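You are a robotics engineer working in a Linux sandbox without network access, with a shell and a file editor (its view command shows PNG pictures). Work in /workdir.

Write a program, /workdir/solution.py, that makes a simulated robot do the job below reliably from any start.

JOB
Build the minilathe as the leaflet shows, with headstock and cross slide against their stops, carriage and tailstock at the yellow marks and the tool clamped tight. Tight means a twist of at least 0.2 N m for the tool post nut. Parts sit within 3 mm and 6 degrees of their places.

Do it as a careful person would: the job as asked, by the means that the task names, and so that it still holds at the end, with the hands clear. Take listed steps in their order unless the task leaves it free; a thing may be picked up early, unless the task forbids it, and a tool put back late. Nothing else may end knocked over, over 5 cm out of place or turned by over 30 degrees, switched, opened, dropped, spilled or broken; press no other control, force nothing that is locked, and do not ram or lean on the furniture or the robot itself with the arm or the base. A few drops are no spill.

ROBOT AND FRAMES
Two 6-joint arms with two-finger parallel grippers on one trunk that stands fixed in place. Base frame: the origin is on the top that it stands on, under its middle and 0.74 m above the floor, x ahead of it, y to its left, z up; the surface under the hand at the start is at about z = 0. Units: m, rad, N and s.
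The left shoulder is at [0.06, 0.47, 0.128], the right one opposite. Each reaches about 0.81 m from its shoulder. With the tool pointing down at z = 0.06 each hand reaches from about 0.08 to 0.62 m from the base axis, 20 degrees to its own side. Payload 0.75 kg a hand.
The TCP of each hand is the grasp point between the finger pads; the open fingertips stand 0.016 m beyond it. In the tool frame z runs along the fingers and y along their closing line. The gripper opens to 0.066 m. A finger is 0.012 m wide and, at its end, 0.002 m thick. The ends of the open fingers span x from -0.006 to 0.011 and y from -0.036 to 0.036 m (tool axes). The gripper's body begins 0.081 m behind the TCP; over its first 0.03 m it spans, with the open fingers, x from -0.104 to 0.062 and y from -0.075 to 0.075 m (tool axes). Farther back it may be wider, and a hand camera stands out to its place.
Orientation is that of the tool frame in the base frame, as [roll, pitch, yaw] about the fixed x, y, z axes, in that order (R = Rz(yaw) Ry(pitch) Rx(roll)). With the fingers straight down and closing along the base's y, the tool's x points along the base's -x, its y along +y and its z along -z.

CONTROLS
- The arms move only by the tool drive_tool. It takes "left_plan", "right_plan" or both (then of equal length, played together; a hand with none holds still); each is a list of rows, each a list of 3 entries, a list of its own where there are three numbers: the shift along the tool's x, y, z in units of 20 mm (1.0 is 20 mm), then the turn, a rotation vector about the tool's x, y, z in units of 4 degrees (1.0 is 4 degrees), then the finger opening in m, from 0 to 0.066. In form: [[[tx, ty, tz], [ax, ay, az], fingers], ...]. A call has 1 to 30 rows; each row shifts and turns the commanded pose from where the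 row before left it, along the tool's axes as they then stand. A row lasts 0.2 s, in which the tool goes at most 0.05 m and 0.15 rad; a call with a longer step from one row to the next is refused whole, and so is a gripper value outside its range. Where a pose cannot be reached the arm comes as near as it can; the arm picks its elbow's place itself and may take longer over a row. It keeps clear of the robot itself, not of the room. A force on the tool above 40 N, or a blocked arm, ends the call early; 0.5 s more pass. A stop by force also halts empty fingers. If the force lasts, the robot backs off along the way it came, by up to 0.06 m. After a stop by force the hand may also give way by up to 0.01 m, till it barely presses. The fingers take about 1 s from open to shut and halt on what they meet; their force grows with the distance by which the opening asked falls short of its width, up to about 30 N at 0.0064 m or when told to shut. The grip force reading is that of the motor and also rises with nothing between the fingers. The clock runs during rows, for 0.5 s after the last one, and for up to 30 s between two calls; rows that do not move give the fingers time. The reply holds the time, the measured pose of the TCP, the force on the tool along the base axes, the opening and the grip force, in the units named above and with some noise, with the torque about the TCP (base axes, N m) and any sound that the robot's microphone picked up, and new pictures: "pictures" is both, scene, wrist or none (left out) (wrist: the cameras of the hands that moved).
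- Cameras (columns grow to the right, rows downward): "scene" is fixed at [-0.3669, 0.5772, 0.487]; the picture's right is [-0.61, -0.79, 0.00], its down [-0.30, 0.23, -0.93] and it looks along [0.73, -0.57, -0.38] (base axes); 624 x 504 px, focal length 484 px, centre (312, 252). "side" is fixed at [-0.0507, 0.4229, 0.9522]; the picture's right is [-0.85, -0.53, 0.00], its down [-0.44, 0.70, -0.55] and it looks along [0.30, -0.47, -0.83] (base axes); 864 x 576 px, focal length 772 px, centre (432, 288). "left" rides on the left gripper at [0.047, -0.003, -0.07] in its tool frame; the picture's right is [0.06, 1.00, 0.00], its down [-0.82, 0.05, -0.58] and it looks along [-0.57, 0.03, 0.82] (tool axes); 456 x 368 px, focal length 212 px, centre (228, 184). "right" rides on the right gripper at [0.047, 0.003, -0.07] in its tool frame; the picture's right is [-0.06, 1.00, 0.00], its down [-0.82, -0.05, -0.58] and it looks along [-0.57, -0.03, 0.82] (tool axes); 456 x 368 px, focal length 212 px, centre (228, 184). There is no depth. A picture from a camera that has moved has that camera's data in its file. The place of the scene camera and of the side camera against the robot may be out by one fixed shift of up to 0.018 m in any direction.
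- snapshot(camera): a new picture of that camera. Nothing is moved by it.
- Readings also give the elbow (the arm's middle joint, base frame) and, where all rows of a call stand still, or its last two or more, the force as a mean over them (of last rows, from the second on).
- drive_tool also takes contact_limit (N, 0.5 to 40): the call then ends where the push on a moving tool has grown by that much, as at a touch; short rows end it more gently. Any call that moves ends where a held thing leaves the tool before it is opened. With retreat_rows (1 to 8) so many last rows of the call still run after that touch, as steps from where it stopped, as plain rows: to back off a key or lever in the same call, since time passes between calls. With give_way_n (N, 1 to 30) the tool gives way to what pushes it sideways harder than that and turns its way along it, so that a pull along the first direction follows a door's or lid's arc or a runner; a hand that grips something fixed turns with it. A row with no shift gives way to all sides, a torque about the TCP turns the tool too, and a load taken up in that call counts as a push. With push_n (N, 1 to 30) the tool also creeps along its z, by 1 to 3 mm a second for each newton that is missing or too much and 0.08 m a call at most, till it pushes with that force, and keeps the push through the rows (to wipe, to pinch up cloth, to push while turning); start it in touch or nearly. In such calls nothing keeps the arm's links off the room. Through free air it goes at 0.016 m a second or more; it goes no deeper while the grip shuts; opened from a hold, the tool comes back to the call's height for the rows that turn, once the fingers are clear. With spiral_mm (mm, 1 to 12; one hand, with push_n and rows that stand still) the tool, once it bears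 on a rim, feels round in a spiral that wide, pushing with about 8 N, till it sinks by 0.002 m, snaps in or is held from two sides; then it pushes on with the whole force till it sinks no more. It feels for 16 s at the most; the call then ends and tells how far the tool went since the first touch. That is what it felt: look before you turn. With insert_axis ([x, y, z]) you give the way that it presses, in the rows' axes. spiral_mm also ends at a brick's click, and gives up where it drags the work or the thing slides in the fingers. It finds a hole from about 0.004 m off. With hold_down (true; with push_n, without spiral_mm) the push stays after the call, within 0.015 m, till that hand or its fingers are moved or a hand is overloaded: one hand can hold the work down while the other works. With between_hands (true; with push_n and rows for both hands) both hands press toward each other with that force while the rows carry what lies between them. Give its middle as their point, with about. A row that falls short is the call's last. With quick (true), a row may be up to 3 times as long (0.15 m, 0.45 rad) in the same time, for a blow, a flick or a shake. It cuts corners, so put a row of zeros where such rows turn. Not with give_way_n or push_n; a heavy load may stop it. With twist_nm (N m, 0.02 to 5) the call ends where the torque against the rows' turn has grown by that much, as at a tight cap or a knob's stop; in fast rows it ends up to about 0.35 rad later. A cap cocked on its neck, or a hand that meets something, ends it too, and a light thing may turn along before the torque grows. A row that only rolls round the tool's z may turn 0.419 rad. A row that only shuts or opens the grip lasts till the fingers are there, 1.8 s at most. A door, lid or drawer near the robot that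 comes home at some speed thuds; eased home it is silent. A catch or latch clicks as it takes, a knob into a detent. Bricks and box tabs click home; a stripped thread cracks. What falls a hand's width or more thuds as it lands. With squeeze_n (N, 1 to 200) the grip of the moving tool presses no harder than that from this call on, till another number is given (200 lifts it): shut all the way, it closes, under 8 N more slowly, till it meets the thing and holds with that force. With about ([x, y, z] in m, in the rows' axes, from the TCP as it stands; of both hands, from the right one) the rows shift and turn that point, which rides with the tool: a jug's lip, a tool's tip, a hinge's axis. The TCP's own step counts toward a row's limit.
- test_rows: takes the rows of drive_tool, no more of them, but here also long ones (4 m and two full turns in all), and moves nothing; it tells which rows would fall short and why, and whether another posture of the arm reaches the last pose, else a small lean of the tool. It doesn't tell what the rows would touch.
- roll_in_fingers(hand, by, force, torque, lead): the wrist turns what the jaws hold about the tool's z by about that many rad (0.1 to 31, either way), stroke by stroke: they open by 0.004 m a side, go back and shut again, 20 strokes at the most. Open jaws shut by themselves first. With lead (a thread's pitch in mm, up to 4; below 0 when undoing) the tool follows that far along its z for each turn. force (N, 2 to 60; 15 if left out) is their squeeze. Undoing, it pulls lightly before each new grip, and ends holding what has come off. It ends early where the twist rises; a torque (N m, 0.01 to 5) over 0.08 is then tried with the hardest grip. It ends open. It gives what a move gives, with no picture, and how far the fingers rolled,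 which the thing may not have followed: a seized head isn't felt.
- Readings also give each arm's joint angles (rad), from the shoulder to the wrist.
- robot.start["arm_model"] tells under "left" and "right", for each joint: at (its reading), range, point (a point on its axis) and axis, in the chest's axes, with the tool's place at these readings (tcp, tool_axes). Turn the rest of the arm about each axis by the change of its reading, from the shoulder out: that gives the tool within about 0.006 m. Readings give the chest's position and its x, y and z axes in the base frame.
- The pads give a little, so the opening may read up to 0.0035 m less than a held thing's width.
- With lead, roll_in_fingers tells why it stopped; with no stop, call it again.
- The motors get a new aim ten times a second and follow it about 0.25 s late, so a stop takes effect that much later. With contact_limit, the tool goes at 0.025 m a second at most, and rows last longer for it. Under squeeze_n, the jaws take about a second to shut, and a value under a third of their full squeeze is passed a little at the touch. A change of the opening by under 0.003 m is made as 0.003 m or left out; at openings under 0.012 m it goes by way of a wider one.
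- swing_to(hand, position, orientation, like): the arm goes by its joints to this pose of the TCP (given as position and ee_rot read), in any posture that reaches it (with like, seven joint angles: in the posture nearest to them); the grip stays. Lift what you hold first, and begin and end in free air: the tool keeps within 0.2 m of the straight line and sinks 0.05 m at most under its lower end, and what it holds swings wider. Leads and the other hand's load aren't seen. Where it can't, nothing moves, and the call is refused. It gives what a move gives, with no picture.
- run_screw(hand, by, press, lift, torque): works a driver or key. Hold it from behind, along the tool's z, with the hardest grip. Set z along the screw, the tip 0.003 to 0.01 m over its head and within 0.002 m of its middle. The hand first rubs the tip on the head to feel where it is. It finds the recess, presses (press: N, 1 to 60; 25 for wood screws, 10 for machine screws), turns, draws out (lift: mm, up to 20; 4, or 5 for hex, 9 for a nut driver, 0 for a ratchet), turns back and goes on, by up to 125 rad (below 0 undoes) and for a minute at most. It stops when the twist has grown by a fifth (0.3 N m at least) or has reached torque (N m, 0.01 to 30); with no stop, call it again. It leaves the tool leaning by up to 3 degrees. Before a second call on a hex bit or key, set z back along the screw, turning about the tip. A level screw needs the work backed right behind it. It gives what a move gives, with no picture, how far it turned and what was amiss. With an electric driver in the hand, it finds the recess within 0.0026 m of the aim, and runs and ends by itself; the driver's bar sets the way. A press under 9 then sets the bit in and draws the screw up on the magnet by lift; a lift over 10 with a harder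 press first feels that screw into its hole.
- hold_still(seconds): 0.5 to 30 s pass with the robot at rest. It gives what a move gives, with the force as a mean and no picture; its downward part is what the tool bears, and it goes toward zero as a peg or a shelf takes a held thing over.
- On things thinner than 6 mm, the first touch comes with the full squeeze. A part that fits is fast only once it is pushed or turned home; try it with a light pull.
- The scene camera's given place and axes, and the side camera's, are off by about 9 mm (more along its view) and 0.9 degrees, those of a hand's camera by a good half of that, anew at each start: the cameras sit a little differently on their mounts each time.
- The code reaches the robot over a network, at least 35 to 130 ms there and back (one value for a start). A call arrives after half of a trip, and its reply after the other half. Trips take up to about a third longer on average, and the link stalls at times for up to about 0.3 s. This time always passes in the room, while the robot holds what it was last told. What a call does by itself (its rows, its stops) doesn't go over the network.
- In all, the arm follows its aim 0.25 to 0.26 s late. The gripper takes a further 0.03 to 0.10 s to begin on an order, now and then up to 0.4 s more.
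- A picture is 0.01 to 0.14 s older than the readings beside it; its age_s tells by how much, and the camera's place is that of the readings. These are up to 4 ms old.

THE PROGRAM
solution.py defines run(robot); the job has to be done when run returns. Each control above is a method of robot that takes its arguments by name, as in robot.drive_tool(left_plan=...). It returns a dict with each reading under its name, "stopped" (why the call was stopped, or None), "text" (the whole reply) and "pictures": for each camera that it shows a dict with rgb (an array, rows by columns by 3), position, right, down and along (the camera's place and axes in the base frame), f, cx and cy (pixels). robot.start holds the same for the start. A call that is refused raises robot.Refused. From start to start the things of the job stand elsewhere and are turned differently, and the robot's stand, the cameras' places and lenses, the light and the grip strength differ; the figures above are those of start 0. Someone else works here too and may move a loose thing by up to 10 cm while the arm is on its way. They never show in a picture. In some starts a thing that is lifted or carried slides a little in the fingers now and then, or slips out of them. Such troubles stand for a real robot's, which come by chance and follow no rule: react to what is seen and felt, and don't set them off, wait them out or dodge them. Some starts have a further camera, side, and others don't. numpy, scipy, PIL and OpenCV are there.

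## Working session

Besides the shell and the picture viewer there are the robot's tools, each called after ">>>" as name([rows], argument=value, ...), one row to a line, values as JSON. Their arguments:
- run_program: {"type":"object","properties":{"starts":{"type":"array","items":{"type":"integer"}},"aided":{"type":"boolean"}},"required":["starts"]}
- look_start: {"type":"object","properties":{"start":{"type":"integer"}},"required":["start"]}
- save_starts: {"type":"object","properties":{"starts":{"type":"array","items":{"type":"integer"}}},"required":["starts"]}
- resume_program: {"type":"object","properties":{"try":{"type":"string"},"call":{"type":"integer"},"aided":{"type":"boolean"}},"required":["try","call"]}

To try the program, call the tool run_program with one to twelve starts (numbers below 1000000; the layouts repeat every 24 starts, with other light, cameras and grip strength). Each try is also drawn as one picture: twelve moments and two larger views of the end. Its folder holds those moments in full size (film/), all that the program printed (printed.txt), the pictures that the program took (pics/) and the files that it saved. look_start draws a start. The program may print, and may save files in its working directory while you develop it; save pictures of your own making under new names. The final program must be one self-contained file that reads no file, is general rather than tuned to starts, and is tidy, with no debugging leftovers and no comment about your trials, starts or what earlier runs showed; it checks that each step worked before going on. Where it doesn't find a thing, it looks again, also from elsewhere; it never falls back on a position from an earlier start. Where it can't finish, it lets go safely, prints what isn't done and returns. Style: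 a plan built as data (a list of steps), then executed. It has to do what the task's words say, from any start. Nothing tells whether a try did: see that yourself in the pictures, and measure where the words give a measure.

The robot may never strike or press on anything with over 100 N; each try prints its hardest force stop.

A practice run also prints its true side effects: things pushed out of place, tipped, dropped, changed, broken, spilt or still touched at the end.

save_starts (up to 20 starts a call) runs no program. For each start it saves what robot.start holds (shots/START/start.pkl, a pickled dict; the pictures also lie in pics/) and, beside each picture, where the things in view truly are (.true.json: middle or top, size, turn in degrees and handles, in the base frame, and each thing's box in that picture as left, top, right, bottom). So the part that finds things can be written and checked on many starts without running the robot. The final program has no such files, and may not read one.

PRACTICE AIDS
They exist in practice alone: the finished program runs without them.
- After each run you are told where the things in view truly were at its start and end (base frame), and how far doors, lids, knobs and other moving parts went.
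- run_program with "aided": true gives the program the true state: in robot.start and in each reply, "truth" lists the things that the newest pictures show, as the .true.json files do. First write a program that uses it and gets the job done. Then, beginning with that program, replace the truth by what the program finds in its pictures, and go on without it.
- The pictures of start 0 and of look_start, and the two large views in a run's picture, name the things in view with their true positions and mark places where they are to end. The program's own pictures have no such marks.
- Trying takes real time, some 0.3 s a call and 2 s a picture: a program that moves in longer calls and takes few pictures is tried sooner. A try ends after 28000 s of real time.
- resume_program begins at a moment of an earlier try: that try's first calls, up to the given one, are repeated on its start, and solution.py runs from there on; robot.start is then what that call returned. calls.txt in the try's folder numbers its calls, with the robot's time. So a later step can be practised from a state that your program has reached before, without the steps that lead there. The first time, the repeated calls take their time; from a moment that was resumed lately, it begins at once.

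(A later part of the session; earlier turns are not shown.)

```bash
cd /workdir && cat src/j_rig.py src/i_steps.py
```

```text
from src.i_steps import *  # dev
import pickle, time  # dev
np.set_printoptions(precision=2, suppress=True, linewidth=190)  # dev


# ---------------------------------------------------------------- moving and looking

class Trouble(Exception):
    """Something didn't go as expected; the step is taken up again from how things then stand."""


class OutOfTime(Exception):
    """The job has taken far longer than it should."""


TIME_LIMIT, TIME_TO_LET_GO = 5000, 400
# The stations of the survey: turns of the waist, and for each in turn the reaches and rolls of the hand.
SURVEY = {"right": (2, 24, 46, 68), "left": (26, 47, 68)}
SWEEPS = ((310, 165), (310, 0), (460, 80), (460, -90)), ((460, -165), (460, 0), (310, -80), (310, 90))
# Where on the table each large thing is looked for: ranges of x and y, and the greatest turn.
FIXTURES = {"leaflet": ((440, 640), (-240, 100), 12), "bed": ((60, 500), (-400, 140), 180),
            "left tray": ((180, 460), (60, 300), 24), "right tray": ((180, 460), (-560, -300), 24),
            "back tray": ((360, 560), (-340, -20), 24)}
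SCENERY = ("room", "leaflet", "robot")


class Rig:
    """The robot in its world: moves the arms, takes pictures and finds things."""

    def __init__(self, robot):
        self.robot, self.world = robot, None
        self.arms = [Arm(name, robot.start) for name in SURVEY]
        self.picture, self.support, self.deadline = None, {}, robot.start["time"] + TIME_LIMIT
        self.log, self.time, self.calls, self.tag, self.truth = [], 0, 0, "", []  # dev

    def note(self, *words):  # dev
        print(f"{self.time:6.0f} c{self.calls} p{len(self.log)}", *words, flush=True)  # dev

    def s(self, *things):  # dev
        return " ".join("%.2f/%.0f" % self.support.get(t, (0, 0)) for t in things)  # dev

    def held(self, arm):
        return next((thing for thing in self.world.things if thing.carrier is arm), None)

    def obstacles(self, *but):
        return [thing for thing in self.world.things if thing not in but and not isinstance(thing.carrier, Arm)]

    def sighted(self):
        return [thing for thing in self.obstacles() if thing.missed < LOST]

    def send(self, arm, rows, aims, look=False):
        """Has an arm follow rows that end at joint aims, and takes a picture at the end if asked to look."""
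        for first in range(0, len(rows), 30):
            last = min(first + 30, len(rows))
            options = {"pictures": "wrist"} if look and last == len(rows) else {}
            try:
                reply = self.robot.drive_tool(**{arm.name + "_plan": rows[first:last]}, **options)
            except self.robot.Refused as error:
                raise Trouble(f"the {arm.name} arm refuses: {error}")
            self.keep_truth(reply.get("truth") or [])  # dev
            self.time, self.calls = reply["time"], self.calls + 1  # dev
            arm.read(reply)
            arm.aim = aims[last - 1]
            if reply["time"] > self.deadline:
                raise OutOfTime("time is up")
            if reply["stopped"] or "out of reach" in reply["text"]:
                self.note("STOP", reply["stopped"], reply["text"][-200:].replace("\n", " "))  # dev
                arm.aim, arm.anchored = arm.q, False
                raise Trouble(f"the {arm.name} arm stopped short")
            if "sound" in reply["text"] or "heard" in reply["text"]: self.note("SOUND", reply["text"][-200:].replace("\n", " "))  # dev
        self.last = dict(trim=arm.trim, aim=arm.aim, force=reply[arm.name + "_force"], truth=reply.get("truth"))  # dev
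        if look:
            self.picture = HandPicture(arm, reply["pictures"][arm.name])
            self.see(self.picture)

    def drive(self, arm, postures, look=True, learn=0.4, **push):
        """Takes an arm through postures, a row or more to each, and learns a share of how far it ends off the last."""
        aims, lead = arm.aims(np.array(postures), **push)
        self.send(arm, *arm.rows(np.r_[aims, aims[-1:]]), look)
        arm.trim = np.clip(arm.trim + learn * (arm.q - postures[-1]) * np.abs(lead), -1.5 * DEG, 1.5 * DEG)
        return self.picture

    def roll(self, arm, angle, look=True):
        """Turns a hand about its own axis."""
        shares = np.r_[np.linspace(0, 1, int(abs(angle) / 0.25) + 2), 1]
        rows = [[[0, 0, 0], [0, 0, share * float(angle) / (4 * DEG)], arm.fingers / 1000] for share in np.diff(shares).tolist()]
        self.send(arm, rows, arm.aim + np.outer(shares[1:] * angle, np.arange(6) == 5), look)

    def doubt(self, thing, expected=FAIR_SUPPORT):
        """By how many edge marks the last picture falls short of an expected support for a thing."""
        support, length = self.support.get(thing, (0, 0))
        return (expected - support) * length

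    def see(self, picture):
        """Brings the world up to date by a picture, following things that have been shifted a little."""
        if self.world:
            picture.mask_fingers()
            watched = [thing for thing in self.world.things if thing.name not in SCENERY and thing.missed < LOST]
            self.support = self.world.see(picture, watched)
            for thing in sorted(self.support, key=self.doubt, reverse=True)[:2]:
                movers = [thing] + [link for link in thing.chain[1:] if link.carrier]
                before = [link.T for link in movers], self.support[thing]  # dev
                if self.doubt(thing) > 3 and thing.name not in CRADLES and any(self.world.follow(picture, link) for link in movers):
                    self.support = self.world.see(picture, watched)
                    self.note("  followed", thing.name, np.round(before[1], 2), self.s(thing), *(gap(T, link.T) / six(1, 1) for T, link in zip(before[0], movers)))  # dev
            for thing in self.support:
                thing.missed = max(thing.missed + self.doubt(thing, 0.25 if thing.name in CRADLES else 0.4), 0)
        self.log.append(dict(self.last, tag=self.tag, call=self.calls, time=self.time, arm=picture.arm.name, q=picture.q, width=picture.width, T=picture.T, tool=picture.arm.tool(), calibration=picture.arm.calibration, mount=picture.arm.mount, f=picture.f, jpg=cv2.imencode(".jpg", picture.rgb, [cv2.IMWRITE_JPEG_QUALITY, 96, cv2.IMWRITE_JPEG_SAMPLING_FACTOR, cv2.IMWRITE_JPEG_SAMPLING_FACTOR_444])[1], things=[(t.name, t.T, getattr(t.carrier, "name", None), self.support.get(t)) for t in self.world.things] if self.world else []))  # dev

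    def anchor(self, arm):
        """Makes the robot's own aim for an arm the one that is kept here."""
        T = arm.frames(arm.aim)[0]
        with suppress(self.robot.Refused):
            arm.read(self.robot.swing_to(hand=arm.name, position=(T[:3, 3] / 1000).tolist(),
                                         orientation=Rotation.from_matrix(T[:3, :3]).as_euler("xyz").tolist()))
            arm.anchored = True
            self.calls += 1  # dev

    def go(self, arm, goal, look=True):
        """Moves an arm round the things to a posture, slowly where it comes near them; the other arm waits aside."""
        if not np.isfinite(goal).all():
            raise Trouble(f"the {arm.name} arm can't reach")
        for other in self.arms:
            if other is not arm and norm(other.q - other.parked) > 8 * DEG and goal is not arm.parked:
                self.go(other, other.parked, look=False)
        found = route(arm, goal, self.obstacles(), self.held(arm))
        if not found:
            raise Trouble(f"the {arm.name} arm has no free way")
        postures, gaps = np.r_[[arm.q], found[0]], found[1]
        rows = np.r_[0, np.cumsum(duration(arm, postures[:-1], postures[1:]) / np.clip(gaps / AMPLE, 0.3, 0.95))]
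        times = np.r_[np.arange(0.5, rows[-1] - 0.8), max(rows[-1] - 0.3, 0), rows[-1]]
        postures = np.transpose([np.interp(times, rows, joint) for joint in postures.T])
        picture = self.drive(arm, postures, look and arm.anchored, learn=0.25)
        if not arm.anchored:
            self.anchor(arm)
            picture = self.drive(arm, [goal], look)
        return picture

    def shift_to(self, arm, T, look=True, **options):
        """Moves the tool straight to a nearby pose."""
        start = arm.tool()
        change = gap(start, T)
        count = int(max(norm(change[:3]) / 9, norm(change[3:]) / (3 * DEG))) + 1
        postures = arm.solve(nudge(start, np.outer(np.arange(1, count + 1) / count, change)))
        if not np.isfinite(postures).all():
            raise Trouble(f"the {arm.name} arm can't reach")
        return self.drive(arm, postures, look, **options)

    def set_fingers(self, arm, opening, look=False):
        arm.fingers = float(min(opening, OPEN))
        self.send(arm, [[[0, 0, 0], [0, 0, 0], arm.fingers / 1000]], [arm.aim], look)

    def look(self, arm):
        self.set_fingers(arm, arm.fingers, look=True)

    def get_clear(self, arm):
        """Takes an empty hand just far enough away that nothing is between its fingers or beside them."""
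        tool = arm.tool()
        tools = np.r_[tool @ pose(np.outer((20, 40, 70, 100), -Z)), moved(tool, np.outer((40, 80, 140), Z))]
        postures = np.array([q for q in (arm.q, *arm.solve(tools), arm.parked) if np.isfinite(q[0])])
        gaps = np.min([arm_room(arm, postures, opening, self.obstacles()) for opening in np.linspace(0, OPEN, 5)], 0)
        first = np.minimum(gaps, 7).argmax()
        if first:
            self.go(arm, postures[first])

    def open_to(self, arm, opening):
        """Sets the fingers of an empty hand, in free air."""
        if abs(min(opening, OPEN) - arm.fingers) > 1:
            self.get_clear(arm)
            self.set_fingers(arm, opening)

    def survey(self, arms, aside=0):
        """Pictures of the whole table from well above it."""
        pictures = []
        for arm in arms:
            self.open_to(arm, OPEN)
            for n, waist in enumerate(SURVEY[arm.name]):
                for reach, roll in SWEEPS[(n + bool(aside)) % 2]:
                    goal = arm.station(waist + aside, reach, roll)
                    with suppress(Trouble):
                        pictures.append(self.go(arm, goal) if self.world else self.drive(arm, [goal]))
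            self.go(arm, arm.parked, look=False) if self.world else self.drive(arm, [arm.parked], look=False)
        return pictures

    def explore(self):
        """Calibrates the arms and finds the room, the trays, the bed and the parts."""
        for arm in self.arms:
            self.anchor(arm)
            self.drive(arm, [arm.parked], look=False)
        pictures = self.survey(self.arms)
        self.world = world = World(self.arms, calibrate(self.arms, pictures))
        for shape, T in [(TRUNK, shift())] + [(ARM_FOOT, shift(*arm.shoulder[:2])) for arm in self.arms]:
            world.put(Thing("robot", shape, T), T, FIXED)
        search, missing = Search(pictures, world.things), [step.part for step in PLAN]
        for name, ranges in FIXTURES.items():
            thing = find_fixture(search, name, *ranges).thing
            world.put(thing, thing.T, FIXED if name in SCENERY else LEVEL)
            search.explain(thing)
            for part, cradle in CRADLES.get(name, ()):
                T = thing.T @ cradle
                find = search.polish(part, T, search.views_of(apply(T, SHAPES[part].centre), 8))
                if find.support > FAIR_SUPPORT:
                    world.put(find.thing, find.thing.T, LYING)
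                    missing.remove(part)
        self.room = find_room(search)
        world.put(self.room, self.room.T, FIXED)
        del search
        for picture in pictures:
            world.see(picture, [thing for thing in world.things if thing.name not in SCENERY])
        for picture in pictures:
            world.change_posture(picture.arm, picture.q + np.pi)
            picture.T = picture.arm.camera(picture.q)
        self.note("missing", missing)  # dev
        for thing in self.find(missing, pictures):
            missing.remove(thing.name)
        if missing:
            self.find(missing, self.survey(self.arms, -9))

    def views(self, spot, distance, count, earlier=()):
        """Makes some earlier pictures of a spot up to a number, from other sides."""
        pictures = list(earlier)
        for arm in sorted(self.arms, key=lambda arm: norm(arm.shoulder - spot)):
            while len(pictures) < count and not self.held(arm):
                goal = viewpoint(arm, spot, distance, self.obstacles(), [p.T[:3, 3] for p in pictures])
                if goal is None:
                    break
                try:
                    self.open_to(arm, OPEN)
                    pictures.append(self.go(arm, goal))
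                except Trouble:
                    break
        return pictures

    def examine(self, thing, names, earlier, others):
        """Looks closely at a roughly placed thing. Returns the named parts that it may be, each in its likeliest pose."""
        self.tag = "inspect " + thing.name  # dev
        close, others = self.views(thing.middle, 25 + thing.shape.radius, 3), self.sighted() + others
        search = Search(close + earlier, others)
        finds = rivals(search, thing, names, list(range(len(search.pictures))))
        if max(finds).support < CLEAR_SUPPORT:
            finds += identify(search, thing.middle, sorted(set(names)))
        best = max(finds).thing
        for count in (3, 5, 7):
            close = self.views(best.middle, 25 + best.shape.radius, count, close)
            fit(best, close, others, (2, 1.2, 0.8), LYING)
            turned, lead = other_way_round(best, close, others)
            self.note("   way round", best.name, len(close), round(lead, 1))  # dev
            best.local = turned if lead > 0 else best.local
            if abs(lead) > TELLTALE:
                break
        self.note("close", thing.name, thing.middle, len(close), [(f.thing.name, round(f.evidence), round(float(f.support), 2)) for f in finds])  # dev
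        return [find for find in finds if find.support > FAIR_SUPPORT]

    def find(self, names, pictures, around=None):
        """Looks for parts in some pictures, then closely at each place where one seems to lie. Returns those found."""
        corner = self.room.T[:2, 3]
        low, high = np.array([-20, corner[1]]), corner + (0, 965)
        if around is not None:
            low, high = np.maximum(low, around[:2] - 170), np.minimum(high, around[:2] + 170)
        search = Search(pictures, self.sighted())
        places = find_parts(search, names, search.spots(low, high, 12 + 2 * len(names)))
        self.note("rough", [[(f.thing.name, round(f.evidence), round(float(f.support), 2)) for f in finds] for finds in places])  # dev
        places = [finds for finds in places if any(find in finds for find in share_out(places, names))]
        rough = sorted((max(finds).thing for finds in places), key=lambda thing: (thing.middle[1] < 0, thing.middle[1]))
        backing = {thing: [pictures[n] for n in search.views_of(thing.middle, 3)] for thing in rough}
        del search
        for thing in rough:
            self.world.put(thing, thing.T, FIXED)
            thing.missed = LOST
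        try:
            places = [self.examine(thing, names, backing[thing], [other for other in rough if other is not thing]) for thing in rough]
        finally:
            self.world.things = [thing for thing in self.world.things if thing not in rough]
        found = [find.thing for find in share_out(places, names)]
        for thing in found:
            self.world.put(thing, thing.T, LYING)
        return found
from src.h_plan import *  # dev


# ---------------------------------------------------------------- the leaflet's steps

@dataclass(eq=False)
class Step:
    """A part goes to its seat on another along a way, which is given in the other's frame, from a depth before the seat.

    Its kind is "stop" or "mark" where it slides in a slot to one of these, "shaft" where it's pushed home sideways,
    "drop" where it's lowered, and "screw" for the nut. A step isn't backed if a push would slide the other part away.
    The approach leads from before the opening out into free air.
    """
    part: str
    onto: str
    seat: np.ndarray
    way: np.ndarray
    depth: float
    kind: str
    backed: bool = True
    approach: tuple = (0, 0, LIFT)

    @property
    def slides(self):
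        return self.kind in ("stop", "mark")

    @property
    def lead(self):
        """The point of the part that enters first."""
        return self.way * (SHAPES[self.part].solids[0].corners @ self.way).max() * self.slides

    @property
    def play(self):
        return play(six(0.3 + (2.5 if self.slides else 1.2) * np.abs(self.way @ self.seat[:3, :3]), 0.7))

    @property
    def hold(self):
        """How far the part has to be in to stay there when it's let go."""
        return {"drop": 3, "screw": 1.5}.get(self.kind, min(self.depth / 2, 28))

    def pose_at(self, part, onto, short=0.0):
        """The part's pose a distance short of its seat, turned as near to its present pose as its symmetry allows."""
        twins = onto.T @ moved(self.seat, -short * self.way) @ symmetries(self.part)
        T = twins[norm(gap(twins, part.T)[:, 3:]).argmin()]
        return T @ turn(Z, rotvec(inv(T) @ part.T)[2] / DEG * part.shape.round)

    def errors(self, part, onto):
        """How far a part is short of its seat, its leading point off to the side, and by what angle it's turned."""
        seat, way = self.pose_at(part, onto), onto.T[:3, :3] @ self.way
        off = apply(part.T, self.lead) - apply(seat, self.lead)
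        return -off @ way, off - (off @ way) * way, norm(gap(seat, part.T)[3:])

    def has_entered(self, part, onto, by=2):
        short, aside, angle = self.errors(part, onto)
        return -40 < short < self.depth - by and norm(aside) < 4 and angle < 12 * DEG


PLAN = [
    Step("headstock", "bed", shift(-99.3, 0, 44), -X, 260, "stop"),
    Step("gear", "headstock", shift(-25, 0, SPINDLE_HEIGHT) @ turn(Y, -90), X, 15.1, "shaft", backed=False),
    Step("chuck", "headstock", shift(25, 0, SPINDLE_HEIGHT) @ turn(Y, 90), -X, 14.8, "shaft"),
    Step("motor", "headstock", shift(0, 0, 55.9), -Z, 9.5, "drop"),
    Step("guard", "bed", shift(-136.8, 0, 10.1), -Z, 11.7, "drop", approach=(-32, 0, 12)),
    Step("carriage", "bed", shift(6, 0, 44.1), -X, 151.8, "mark"),
    Step("slide", "carriage", shift(0, -13.8, 15.9), Y, 75.6, "stop"),
    Step("post", "slide", shift(0, -12, 9.9), -Z, 29.6, "drop"),
    Step("tool", "post", shift(-9.9, -2, 3.9), -Z, 4.8, "drop"),
    Step("ring", "post", shift(0, 0, 11.9), -Z, 17.7, "drop"),
    Step("nut", "ring", shift(0, 0, 7.8), -Z, 9.9, "screw"),
    Step("tailstock", "bed", shift(96, 0, 44.1), -X, 61.7, "mark"),
    Step("centre", "tailstock", shift(7, 0, SPINDLE_HEIGHT) @ turn(Y, -90), X, 28.8, "shaft", backed=False),
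    Step("stop", "bed", shift(144.3, 0, 10.1), -Z, 11.7, "drop"),
    Step("wheel", "slide", shift(0, -49.9, 4.7) @ turn(X, 90), Y, 14.8, "shaft"),
    Step("wheel", "tailstock", shift(22, 0, SPINDLE_HEIGHT) @ turn(Y, 90), -X, 14.4, "shaft", backed=False),
]
LINE_UP = 5


def way_home(thing):
    """The shift that would bring a mounted thing to its place, by its own slot and those of the parts that carry it."""
    total = np.zeros(3)
    for link, step in product(thing.chain[:-1], PLAN):
        if step.slides and step.part == link.name:
            short = step.errors(link, link.carrier)[0]
            total += link.carrier.T[:3, :3] @ step.way * (max(short, 0) if step.kind == "stop" else short)
    return total


def seat_places(step, onto, start=None):
    """The ways onto a seat: all the way in, or in a slot also part way, from outside or from a distance in the slot."""
    first = step.depth + LINE_UP if start is None else start
    ends = [0]
    if step.slides:
        ends += [end for end in np.arange(step.depth - 50, 10, -35) if end < first - 20]
    places = []
    for end in ends:
        distances = np.linspace(first, end, int(abs(first - end) / 25) + 2)
        path = onto.T @ moved(step.seat, -np.outer(distances, step.way))
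        if start is None:
            path = np.r_[moved(path[0], np.outer((1, 0.65, 0.3), onto.T[:3, :3] @ step.approach)), path]
        cost = (REGRIP_COST + end / 50) * (end > 0)
        places += [Place(path @ twin, RELEASE_GAP, cost, step.kind, end) for twin in symmetries(step.part)]
    return places


def rehearsal(T):
    """Each step, with the thing that its part goes onto and all that stands built by then, for a bed at a pose."""
    built = [Thing("bed", SHAPES["bed"], T)]
    for step in PLAN:
        yield step, next(thing for thing in built if thing.name == step.onto), built
        built = built + [Thing(step.part, SHAPES[step.part], next(thing.T for thing in built if thing.name == step.onto) @ step.seat)]


def buildable(arms, T, things):
    """Whether every part can be brought to its seat on a bed at a pose; those at the ends are tried first."""
    stages = sorted(rehearsal(T), key=lambda stage: -norm((stage[1].T @ stage[0].seat - T)[:2, 3]))
    return all(fitting(arms, [place for place in seat_places(step, onto) if not place.short], grips(step.part), things + built)
               for step, onto, built in stages)


# ---------------------------------------------------------------- dragging the bed

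DRAG_STRIDE, BED_PIVOT = 15, 125
BED_OUTLINE = skin([box("black", 155.7, 44.8, (4, 8))], 14)


def dragged(T, at, by):
    """The bed's pose after its point at a distance along it has been shifted; its other end trails."""
    point = apply(T, at * X) + by
    along = unit(point - apply(T, -np.sign(at) * BED_PIVOT * X)) * np.sign(at)
    return pose(point, np.c_[along, np.cross(Z, along), Z]) @ shift(-at)


def awkwardness(arms, T):
    """For a bed at a pose: by how many degrees an arm's waist would be overturned to hold a hand above either end."""
    ends = apply(T, np.outer(SIDES, 165 * X))[:, None, :2] - [arm.shoulder[:2] for arm in arms]
    waists = np.abs(np.arctan2(ends[..., 1], ends[..., 0])) / DEG + np.maximum(np.abs(norm(ends) - 410) - 190, 0)
    return np.maximum(waists.min(1) - 70, 0).max()


def plan_drag(arms, bed, fixed, loose):
    """The easiest drag after which the lathe can be built, and the loose things that are in its way; or None."""
    options, least = [], min(room(fixed, apply(bed.T, BED_OUTLINE), table=False) - 1, 10)
    for at, angle in product((-100, -60, 60, 110), range(-100, 101, 10)):
        way, path = turn(Z, angle)[:3, 0] * np.sign(at) * DRAG_STRIDE, [bed.T]
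        for _ in range(19):
            path = path + [dragged(path[-1], at, path[-1][:3, :3] @ way)]
            if room(fixed, apply(path[-1], BED_OUTLINE), table=False) < least:
                break
            if awkwardness(arms, path[-1]) < 13:
                blockers = in_the_way(loose, apply(np.array(path), BED_OUTLINE), 15)
                options.append((len(path) + 4 * len(blockers) + awkwardness(arms, path[-1]), at, np.array(path), blockers))
    for cost, at, path, blockers in sorted(options, key=lambda option: option[0])[:100]:
        things = fixed + [thing for thing in loose if thing not in blockers]
        there, back = Place(path, PICK_GAP), Place(path[::-1], PICK_GAP)
        holds = fitting(arms, [there], pinched("bed", Y, 45.6, (at, 0, 32), 9, 0), things, 4)
        holds = [hold for hold in holds if hand_way(*hold, back, things)[1] > 2]
        if holds and buildable(arms, path[-1], fixed):
            return Move(*holds[0], back, there, cost), blockers
    return None
```

```bash
cd /workdir && cat src/h_plan.py
```

```text
from src.g_world import *  # dev


# ---------------------------------------------------------------- keeping clear

def skin(solids, spacing):
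    """Points spread over the surfaces of solids."""
    points = []
    for solid in solids:
        first, second = np.split(solid.corners, 2)
        for ring in np.linspace(first, second, int(norm(second - first).max() / spacing) + 2):
            for a, b in zip(ring, np.roll(ring, 1, 0)):
                points += list(np.linspace(a, b, int(norm(b - a) / spacing) + 1, endpoint=False))
        points += [(corner + end.mean(0)) / 2 for end in (first, second) for corner in end]
    points = np.array(points)
    return points[np.unique(np.rint(points / (0.2 * spacing)), axis=0, return_index=True)[1]]


FINGER_SKIN, HAND_SKIN = skin(fingers(0.02)[:4], 10), skin(HAND + fingers(OPEN)[4:], 26)
FINGER_CORNERS, HAND_CORNERS = Shape(*fingers(0.02)[:4]).corners, Shape(*HAND).corners
AMPLE = 30.0


@cache
def part_skin(shape):
    return skin(shape.solids, 12)


def opened(points, opening):
    """Points on the shut fingers, at an opening."""
    return points + np.outer(np.sign(points[:, 1]), Y) * opening / 2


def hand_skin(opening):
    """Points on the hand in the tool's frame, and the margin that each one keeps."""
    tips = opened(FINGER_SKIN, opening)
    return np.r_[tips, HAND_SKIN], np.r_[(FINGERTIP[2] - tips[:, 2]) / 30, np.full(len(HAND_SKIN), 5)]


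def room(things, points, margins=0.0, table=True):
    """For each set of points: the least gap between balls round them and the things, up to AMPLE."""
    flat, margins = points.reshape(-1, 3), np.broadcast_to(margins, points.shape[:-1]).ravel()
    bottom = flat[:, 2] - margins
    least = np.minimum(bottom, AMPLE) if table else np.full(len(flat), AMPLE)
    low, high = flat.min(0) - margins.max() - AMPLE, flat.max(0) + margins.max() + AMPLE
    for thing in things:
        T = thing.T
        corners = apply(T, thing.shape.corners)
        first, last = corners.min(0), corners.max(0)
        if np.all((last > low) & (first < high)):
            near = np.flatnonzero(bottom < last[2] + AMPLE)
            near = near[np.maximum(first - flat[near], flat[near] - last).max(1) - margins[near] < least[near]]
            least[near] = np.minimum(least[near], thing.shape.distance(apply(inv(T), flat[near])) - margins[near])
    return least.reshape(points.shape[:-1]).min(-1)


def arm_room(arm, q, opening, things, held=None):
    """The least gap between the things and an arm, with what it holds, in each of several postures."""
    _, joints, axes = arm.frames(q)
    shoulder, elbow, wrist = np.moveaxis(joints[:, 1:4], 1, 0)
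    bend = shoulder + (rot(-UPPER_ARM[0] / UPPER_ARM[2] * axes[:, 1]) @ (elbow - shoulder)[..., None])[..., 0]
    links = np.moveaxis(np.r_[np.linspace(shoulder, bend, 7)[4:], np.linspace(elbow, wrist, 8)], 0, 1)
    points, margins = hand_skin(opening)
    if held:
        points = np.r_[points, apply(arm.eye() @ held.local, part_skin(held.shape))]
        margins = np.pad(margins, (0, len(points) - len(margins)))
    things = things + [Thing("robot", OWN_FOOT, shift(*arm.shoulder[:2]))]
    return room(things, np.concatenate([links, apply(arm.tool(q), points)], 1), np.r_[np.linspace(52, 40, 11), margins])


def duration(arm, first, second):
    """Roughly how many rows an arm takes from one posture to another."""
    change = np.abs(second - first)
    return np.maximum(norm(change * (450, 450, 350, 150, 200, 0)) / 42, norm(change) / 0.14)


def route(arm, goal, things, held=None):
    """Closely spaced postures that lead an arm clear of the things to a goal, and the room at each; or None."""
    start, tight = arm.q, np.inf
    between = np.array([start, (start + goal) / 2, goal])
    raised = arm.solve(moved(arm.tool(between)[:, None], np.outer((25, 60, 120, 200), Z))).reshape(-1, 6)
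    leant = (between[:, None] + np.array([(0, -15, 0, 0, 0, 0), (0, -20, -15, 0, 25, 0)]) * DEG).reshape(-1, 6)
    for scattered in (0, 40):
        tried = np.linspace(start, goal, scattered) + RANDOM.normal(size=(scattered, 6)) * 20 * DEG - np.array([0, 15, 0, 0, 0, 0]) * DEG
        nodes = np.r_[raised[np.isfinite(raised[:, 0])], leant, tried, [arm.parked]]
        nodes = np.r_[[start, goal], np.clip(nodes, JOINT_LOW, JOINT_HIGH)]
        gaps = arm_room(arm, nodes, arm.fingers, things, held)
        tight = min(4, gaps[:2].min() - 1)
        nodes = nodes[(gaps > 10) | (np.arange(len(nodes)) < 2)]
        costs, legs = duration(arm, nodes[:, None], nodes) + 1, {}
        for _ in range(150):
            lengths, before = shortest_path(costs, indices=0, return_predecessors=True)
            if not np.isfinite(lengths[1]):
                break
            pairs = [(before[1], 1)]
            while pairs[0][0]:
                pairs.insert(0, (before[pairs[0][0]], pairs[0][0]))
            fresh = [pair for pair in pairs if pair not in legs]
            if not fresh:
                return tuple(np.concatenate(part) for part in zip(*map(legs.get, pairs)))
            for i, j in fresh:
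                postures = np.linspace(nodes[i], nodes[j], int(2 * costs[i, j]) + 1)[1:]
                gaps = arm_room(arm, postures, arm.fingers, things, held)
                legs[i, j] = postures, gaps
                low = np.maximum(100 - arm.frames(postures)[0][:, 2, 3], 0)
                costs[i, j] += (((AMPLE - gaps) / 12) ** 2 + (low / 40) ** 2).sum() if gaps.min() > tight else np.inf
    return None


def viewpoint(arm, spot, distance, things, earlier):
    """A posture from which the camera has a free view of a spot between the fingers, unlike earlier views; or None."""
    leans = [turn(rot(Z * way * DEG) @ X, tilt) for tilt in (18, 36) for way in range(0, 360, 45)] + [shift()]
    tools = pose(spot) @ np.array(leans)[:, None] @ turn(Z, np.arange(0, 360, 30)) @ turn(Y, 180) @ shift(5, 0, -distance)
    q = arm.solve(tools.reshape(-1, 4, 4))
    q = q[np.isfinite(q[:, 0])]
    eyes = arm.camera(q)[:, :3, 3]
    sights = unit(eyes - spot)
    novelty = np.min([norm(sights - unit(eye - spot)) for eye in earlier] + [np.full(len(q), 1.3)], 0)
    around = spot + 15 * VIEWS[::15]
    for n in np.argsort(strain(q) + duration(arm, arm.q, q) / 25 - 6 * novelty + 4 * np.abs(sights[:, 2] - 0.7))[:60]:
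        others = [thing for thing in things if norm(thing.middle - spot) > 20]
        free = cast(others, eyes[n], unit(around - eyes[n]))[0] > norm(around - eyes[n]) - 30
        if free.mean() > 0.8 and arm_room(arm, q[n:n + 1], OPEN, things)[0] > 14:
            return q[n]
    return None


# ---------------------------------------------------------------- choosing grips

STAND_OFF, LIFT, PICK_GAP, RELEASE_GAP, LEAST_ROOM, THIN, REGRIP_COST = 40, 30, 5, 3, 0.4, 16, 6


@dataclass(eq=False)
class Grip:
    """The tool's pose in a part's frame."""
    T: np.ndarray
    width: float
    cost: float = 0


@dataclass
class Place:
    """The poses through which a held part comes to rest, or backwards, through which it's taken away.

    The gap is the room for each finger as it comes or goes. A thin part that lies askew is twisted into the last pose as
    the fingers shut.
    """
    path: np.ndarray
    gap: float
    cost: float = 0
    kind: str = "rest"
    short: float = 0
    askew: Thing = None


def pinched(name, axis, width, middle, depth, cost):
    """The grips all round a closing line that don't touch the part elsewhere."""
    other = np.roll(axis, 1)
    poses = (pose(middle, np.array([np.c_[np.cross(side * axis, other), side * axis, other] for side in SIDES]))[:, None]
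             @ turn(Y, np.arange(0, 360, 15)) @ shift(0 if name == "nut" else -2.5, 0, depth - FINGERTIP[2])).reshape(-1, 4, 4)
    points, margins = hand_skin(width + 2 * RELEASE_GAP)
    clear = room([Thing(name, SHAPES[name], shift())], apply(poses, points), margins, table=False) > 0.5
    return [Grip(T, width, cost) for T in poses[clear]]


@cache
def grips(name):
    """All the good ways to grip a part."""
    return [grip for rank, (axis, width, middle, depths) in enumerate(PINCHES[name]) for depth in depths
            for grip in pinched(name, axis, width, middle, depth, rank + 0.7 * (depth < depths[0]))]


@cache
def odd_grips(name):
    """Shallower grips, and grips away from the middle of the faces."""
    shape, found = SHAPES[name], []
    for rank, (axis, width, middle, depths) in enumerate(PINCHES[name]):
        asides = [] if shape.round else [by * np.roll(axis, n) for by in (-20, -9, 9, 20) for n in (1, 2)]
        for aside, less in [(0 * X, 2), (0 * X, 4)] + [(aside, 0) for aside in asides] + [(aside, 3) for aside in asides]:
            if shape.distance(middle + 1.2 * aside + np.outer(SIDES, axis) * (width / 2 - 1.2)).max() < 0.3 or not aside.any():
                found += pinched(name, axis, width, middle + aside, depths[-1] - less, rank + 2 + less / 3 + norm(aside) / 10)
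    return found


def symmetries(name, flips=False):
    """The turns that leave a part as it is."""
    shape = SHAPES[name]
    turns = turn(Z, np.arange(0, 360, 15 if shape.round else 180 if name == "stop" else 360))
    return np.r_[turns, turns @ pose(2 * shape.centre) @ turn(X, 180)] if flips and name == "ring" else turns


def from_above(T, height=LIFT):
    return moved(T, np.outer((height, height / 3, 0), Z))


def pick_places(part):
    """The ways to take up a loose part: as it lies, or twisting it a little."""
    T = moved(part.T, Z * max(-apply(part.T, part.shape.corners)[:, 2].min(), 0))
    places = [Place(from_above(T @ twin), PICK_GAP) for twin in symmetries(part.name, flips=True)]
    for degrees in (-36, -18, 18, 36) * any(width < THIN for _, width, *_ in PINCHES[part.name]) * (not part.shape.round):
        twisted = pose(part.middle) @ turn(Z, degrees) @ pose(-part.middle) @ T
        places.append(Place(from_above(twisted), 2.5 * PICK_GAP, 5 + abs(degrees) / 8, askew=Thing(part.name, part.shape, T)))
    return places


def rests(part, things, ups, avoided=()):
    """Places where a part can be set down on the free table with one of some axes up, well away from avoided things."""
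    places, spots = [], np.c_[even_points(260) * (440, 760) + (90, -440), np.full(260, 6)]
    free = np.minimum(clearance(things, spots, table=False), clearance(avoided, spots, table=False) - 60)
    for rank, up in enumerate(ups):
        T = pose(R=Rotation.align_vectors(Z, up)[0].as_matrix()) @ pose(-part.shape.centre)
        corners = apply(T, part.shape.corners)
        spare = free - norm(corners[:, :2]).max()
        chosen = np.flatnonzero(spare > 10)[:60]
        for n, yaw in product(chosen, np.arange(0, 360, 30)):
            rest = shift(*spots[n, :2], -corners[:, 2].min()) @ turn(Z, yaw + 7 * n) @ T
            places.append(Place(from_above(rest), PICK_GAP, 0.7 * rank + 8 / spare[n]))
    return places


def strain(q):
    """A cost for joints near the ends of their ranges."""
    return 2 * np.exp(-np.minimum(q - JOINT_LOW, JOINT_HIGH - q) / (7 * DEG)).sum(-1)


def rough_costs(arms, places, choices):
    """For each place, and each arm with each grip: a lower bound of the cost of holding the part there."""
    tools = np.array([place.path[-1] for place in places])[:, None] @ np.array([grip.T for grip in choices])
    corners = np.array([np.r_[HAND_CORNERS, opened(FINGER_CORNERS, grip.width + 2 * RELEASE_GAP)] for grip in choices])
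    lowest = np.concatenate([np.einsum("pgi,gci->pgc", some[..., 2, :3], corners, optimize=True).min(-1)
                             for some in np.array_split(tools, len(tools) // 100 + 1)]) + tools[..., 2, 3]
    costs = np.full((len(arms),) + lowest.shape, np.inf)
    for arm, cost in zip(arms, costs):
        stretch = norm(apply(tools, -WRIST_TO_TCP * Z) - arm.shoulder) / (norm(UPPER_ARM) + FOREARM)
        near = (lowest > 0.5) & (stretch < 1)
        cost[near] = (np.nan_to_num(strain(arm.solve(tools[near], exact=False)), nan=np.inf)
                      + 3.5 * (1 + tools[near][:, 2, 2]) + 2 * stretch[near] ** 6)
    return np.hstack(costs + [grip.cost for grip in choices]) + [[place.cost] for place in places]


def hand_way(arm, grip, place, things):
    """The postures in which an arm holds a part along a place's path, and the least room on that and on the way out."""
    tools, count = place.path @ grip.T, len(place.path)
    q = arm.solve(np.r_[tools, tools[-1] @ pose(np.outer((0, 0.2, 0.5, 1), -STAND_OFF * Z))])
    unfit = (place.kind == "screw" and tools[-1, 2, 2] > -0.995) or (place.askew and grip.width > THIN)
    if unfit or not np.abs(np.diff(q, axis=0)).max() < 25 * DEG:
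        return q, 0
    least = arm_room(arm, q[count:], min(grip.width + 2 * place.gap, OPEN), things + [place.askew] * bool(place.askew)).min()
    return q, min(least, arm_room(arm, q[:count], grip.width, things).min()) if least > LEAST_ROOM else 0


def fitting(arms, places, choices, things, count=1):
    """The first few pairs of an arm and one of some grips, cheapest first, that have room at one of the places."""
    if not choices:
        return []
    costs, holds, found = rough_costs(arms, places, choices), list(product(arms, choices)), []
    order = np.argsort(costs, axis=None)[:np.isfinite(costs).sum()]
    for row, column in zip(*np.unravel_index(order[::len(order) // 1500 + 1], costs.shape)):
        if len(found) < count and holds[column] not in found and hand_way(*holds[column], places[row], things)[1] > LEAST_ROOM:
            found.append(holds[column])
    return found


def in_the_way(things, points, margin):
    return [thing for thing in things if room([thing], points, table=False).min() < margin]


def blur(arm, grip, part, things, picture):
    """How far a gripped part's origin could be off without the hand's camera showing it, in pictures like a given one."""
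    view = copy(picture)
    view.arm, view.width, view.usable, view.T = arm, grip.width, picture.usable.copy(), part.T @ grip.T @ arm.eye()
    view.mask_fingers()
    edges, steps = Edges(view, part, [part] + [thing for thing in things if view.may_show(thing)], 0), play_in_hand(grip.T)
    points, _, slopes = edges.now()
    J = gradients(part.T, points, slopes) @ steps
    return np.sqrt(np.trace(steps[:3] @ np.linalg.solve(np.eye(6) + J.T * edges.trust @ J / np.hypot(1, edges.length / 50), steps[:3].T)))


def further_cost(arm, grip, place, part, things, picture):
    """What a place costs beyond the rough cost: for tight room, strain, a poor view and likeness to failed tries."""
    q, least = hand_way(arm, grip, place, things)
    if least <= LEAST_ROOM:
        return np.inf
    seen = blur(arm, grip, Thing(part.name, part.shape, place.path[-1]), things, picture)
    failed = sum(4 * np.exp(-norm(gap(tool, place.path[-1] @ grip.T) / six(40, 25)) ** 2) for tool in part.failed_tries)
    return (strain(q).max() - strain(q[len(place.path) - 1]) + 4 / least + failed
            + (1 if place.kind == "rest" else 4) * max(seen - 0.25, 0))


def cheapest(picks, seats, stops):
    """Rows and columns of the cheapest way from a pick to a seat in cost tables, with up to three stops to change grip."""
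    values = [seats.min(0)]
    for _ in range(3 if len(stops) else 0):
        onward = (stops + values[-1]).min(1)[:, None]
        values.append(np.minimum(values[0], REGRIP_COST + (stops + onward).min(0)))
    totals = picks.min(0) + values[-1]
    column = totals.argmin()
    chain = [(picks[:, column].argmin(), column)]
    while values.pop()[column] < seats[:, column].min():
        onward = stops + values[-1]
        row = (stops[:, column] + onward.min(1)).argmin()
        chain += [(len(picks) + len(seats) + row, column), (len(picks) + len(seats) + row, onward[row].argmin())]
        column = chain[-1][1]
    return chain + [(len(picks) + seats[:, column].argmin(), column)], totals.min()


@dataclass
class Move:
    """One arm takes a part at one place and brings it to another."""
    arm: Arm
    grip: Grip
    source: Place
    target: Place
    cost: float


def plan_move(arms, part, sources, targets, things, picture, holding=None):
    """The first move of the cheapest way to bring a part to one of the targets, or None. Holding is an arm and its grip."""
    if not targets:
        return None
    choices = grips(part.name) + ([holding[1]] if holding else [])
    for places in (targets,) if holding else (sources, targets):
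        if len(fitting(arms, places, choices, things, 2)) < 2:
            choices = choices + [grip for _, grip in fitting(arms, places, odd_grips(part.name), things, 12)]
    places, ends = sources + targets, [len(sources), len(sources) + len(targets)]
    costs, checked, best = rough_costs(arms, places, choices), set(), None
    holds = list(product(arms, choices))
    if holding:
        costs[:ends[0]] = np.inf
        costs[0, holds.index(holding)] = 0
        checked.add((0, holds.index(holding)))
    for ups in ([], RESTS[part.name][:1], RESTS[part.name][1:]):
        more = rests(part, things, ups) if sources[0].kind != "slot" else []
        if more:
            rough = rough_costs(arms, more, choices)
            useful = np.flatnonzero(np.isfinite(rough).any(1))
            places, costs = places + [more[row] for row in useful], np.r_[costs, rough[useful]]
        for patience in np.arange(0.3, 25, 0.03):
            chain, bound = cheapest(*np.split(costs, ends))
            if bound == np.inf or (best and best.cost < bound + patience):
                break
            for row, column in chain:
                if (row, column) not in checked and bound < np.inf:
                    extra = further_cost(*holds[column], places[row], part, things, picture)
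                    costs[row, column], bound = costs[row, column] + extra, bound + extra
                    checked.add((row, column))
            if bound < (best.cost if best else np.inf):
                best = Move(*holds[chain[0][1]], places[chain[0][0]], places[chain[1][0]], bound)
        STATS.append(round(patience / .03))  # dev
        if best and best.cost < REGRIP_COST * (4 if ups else 2):
            break
    return best


STATS = []  # dev
```

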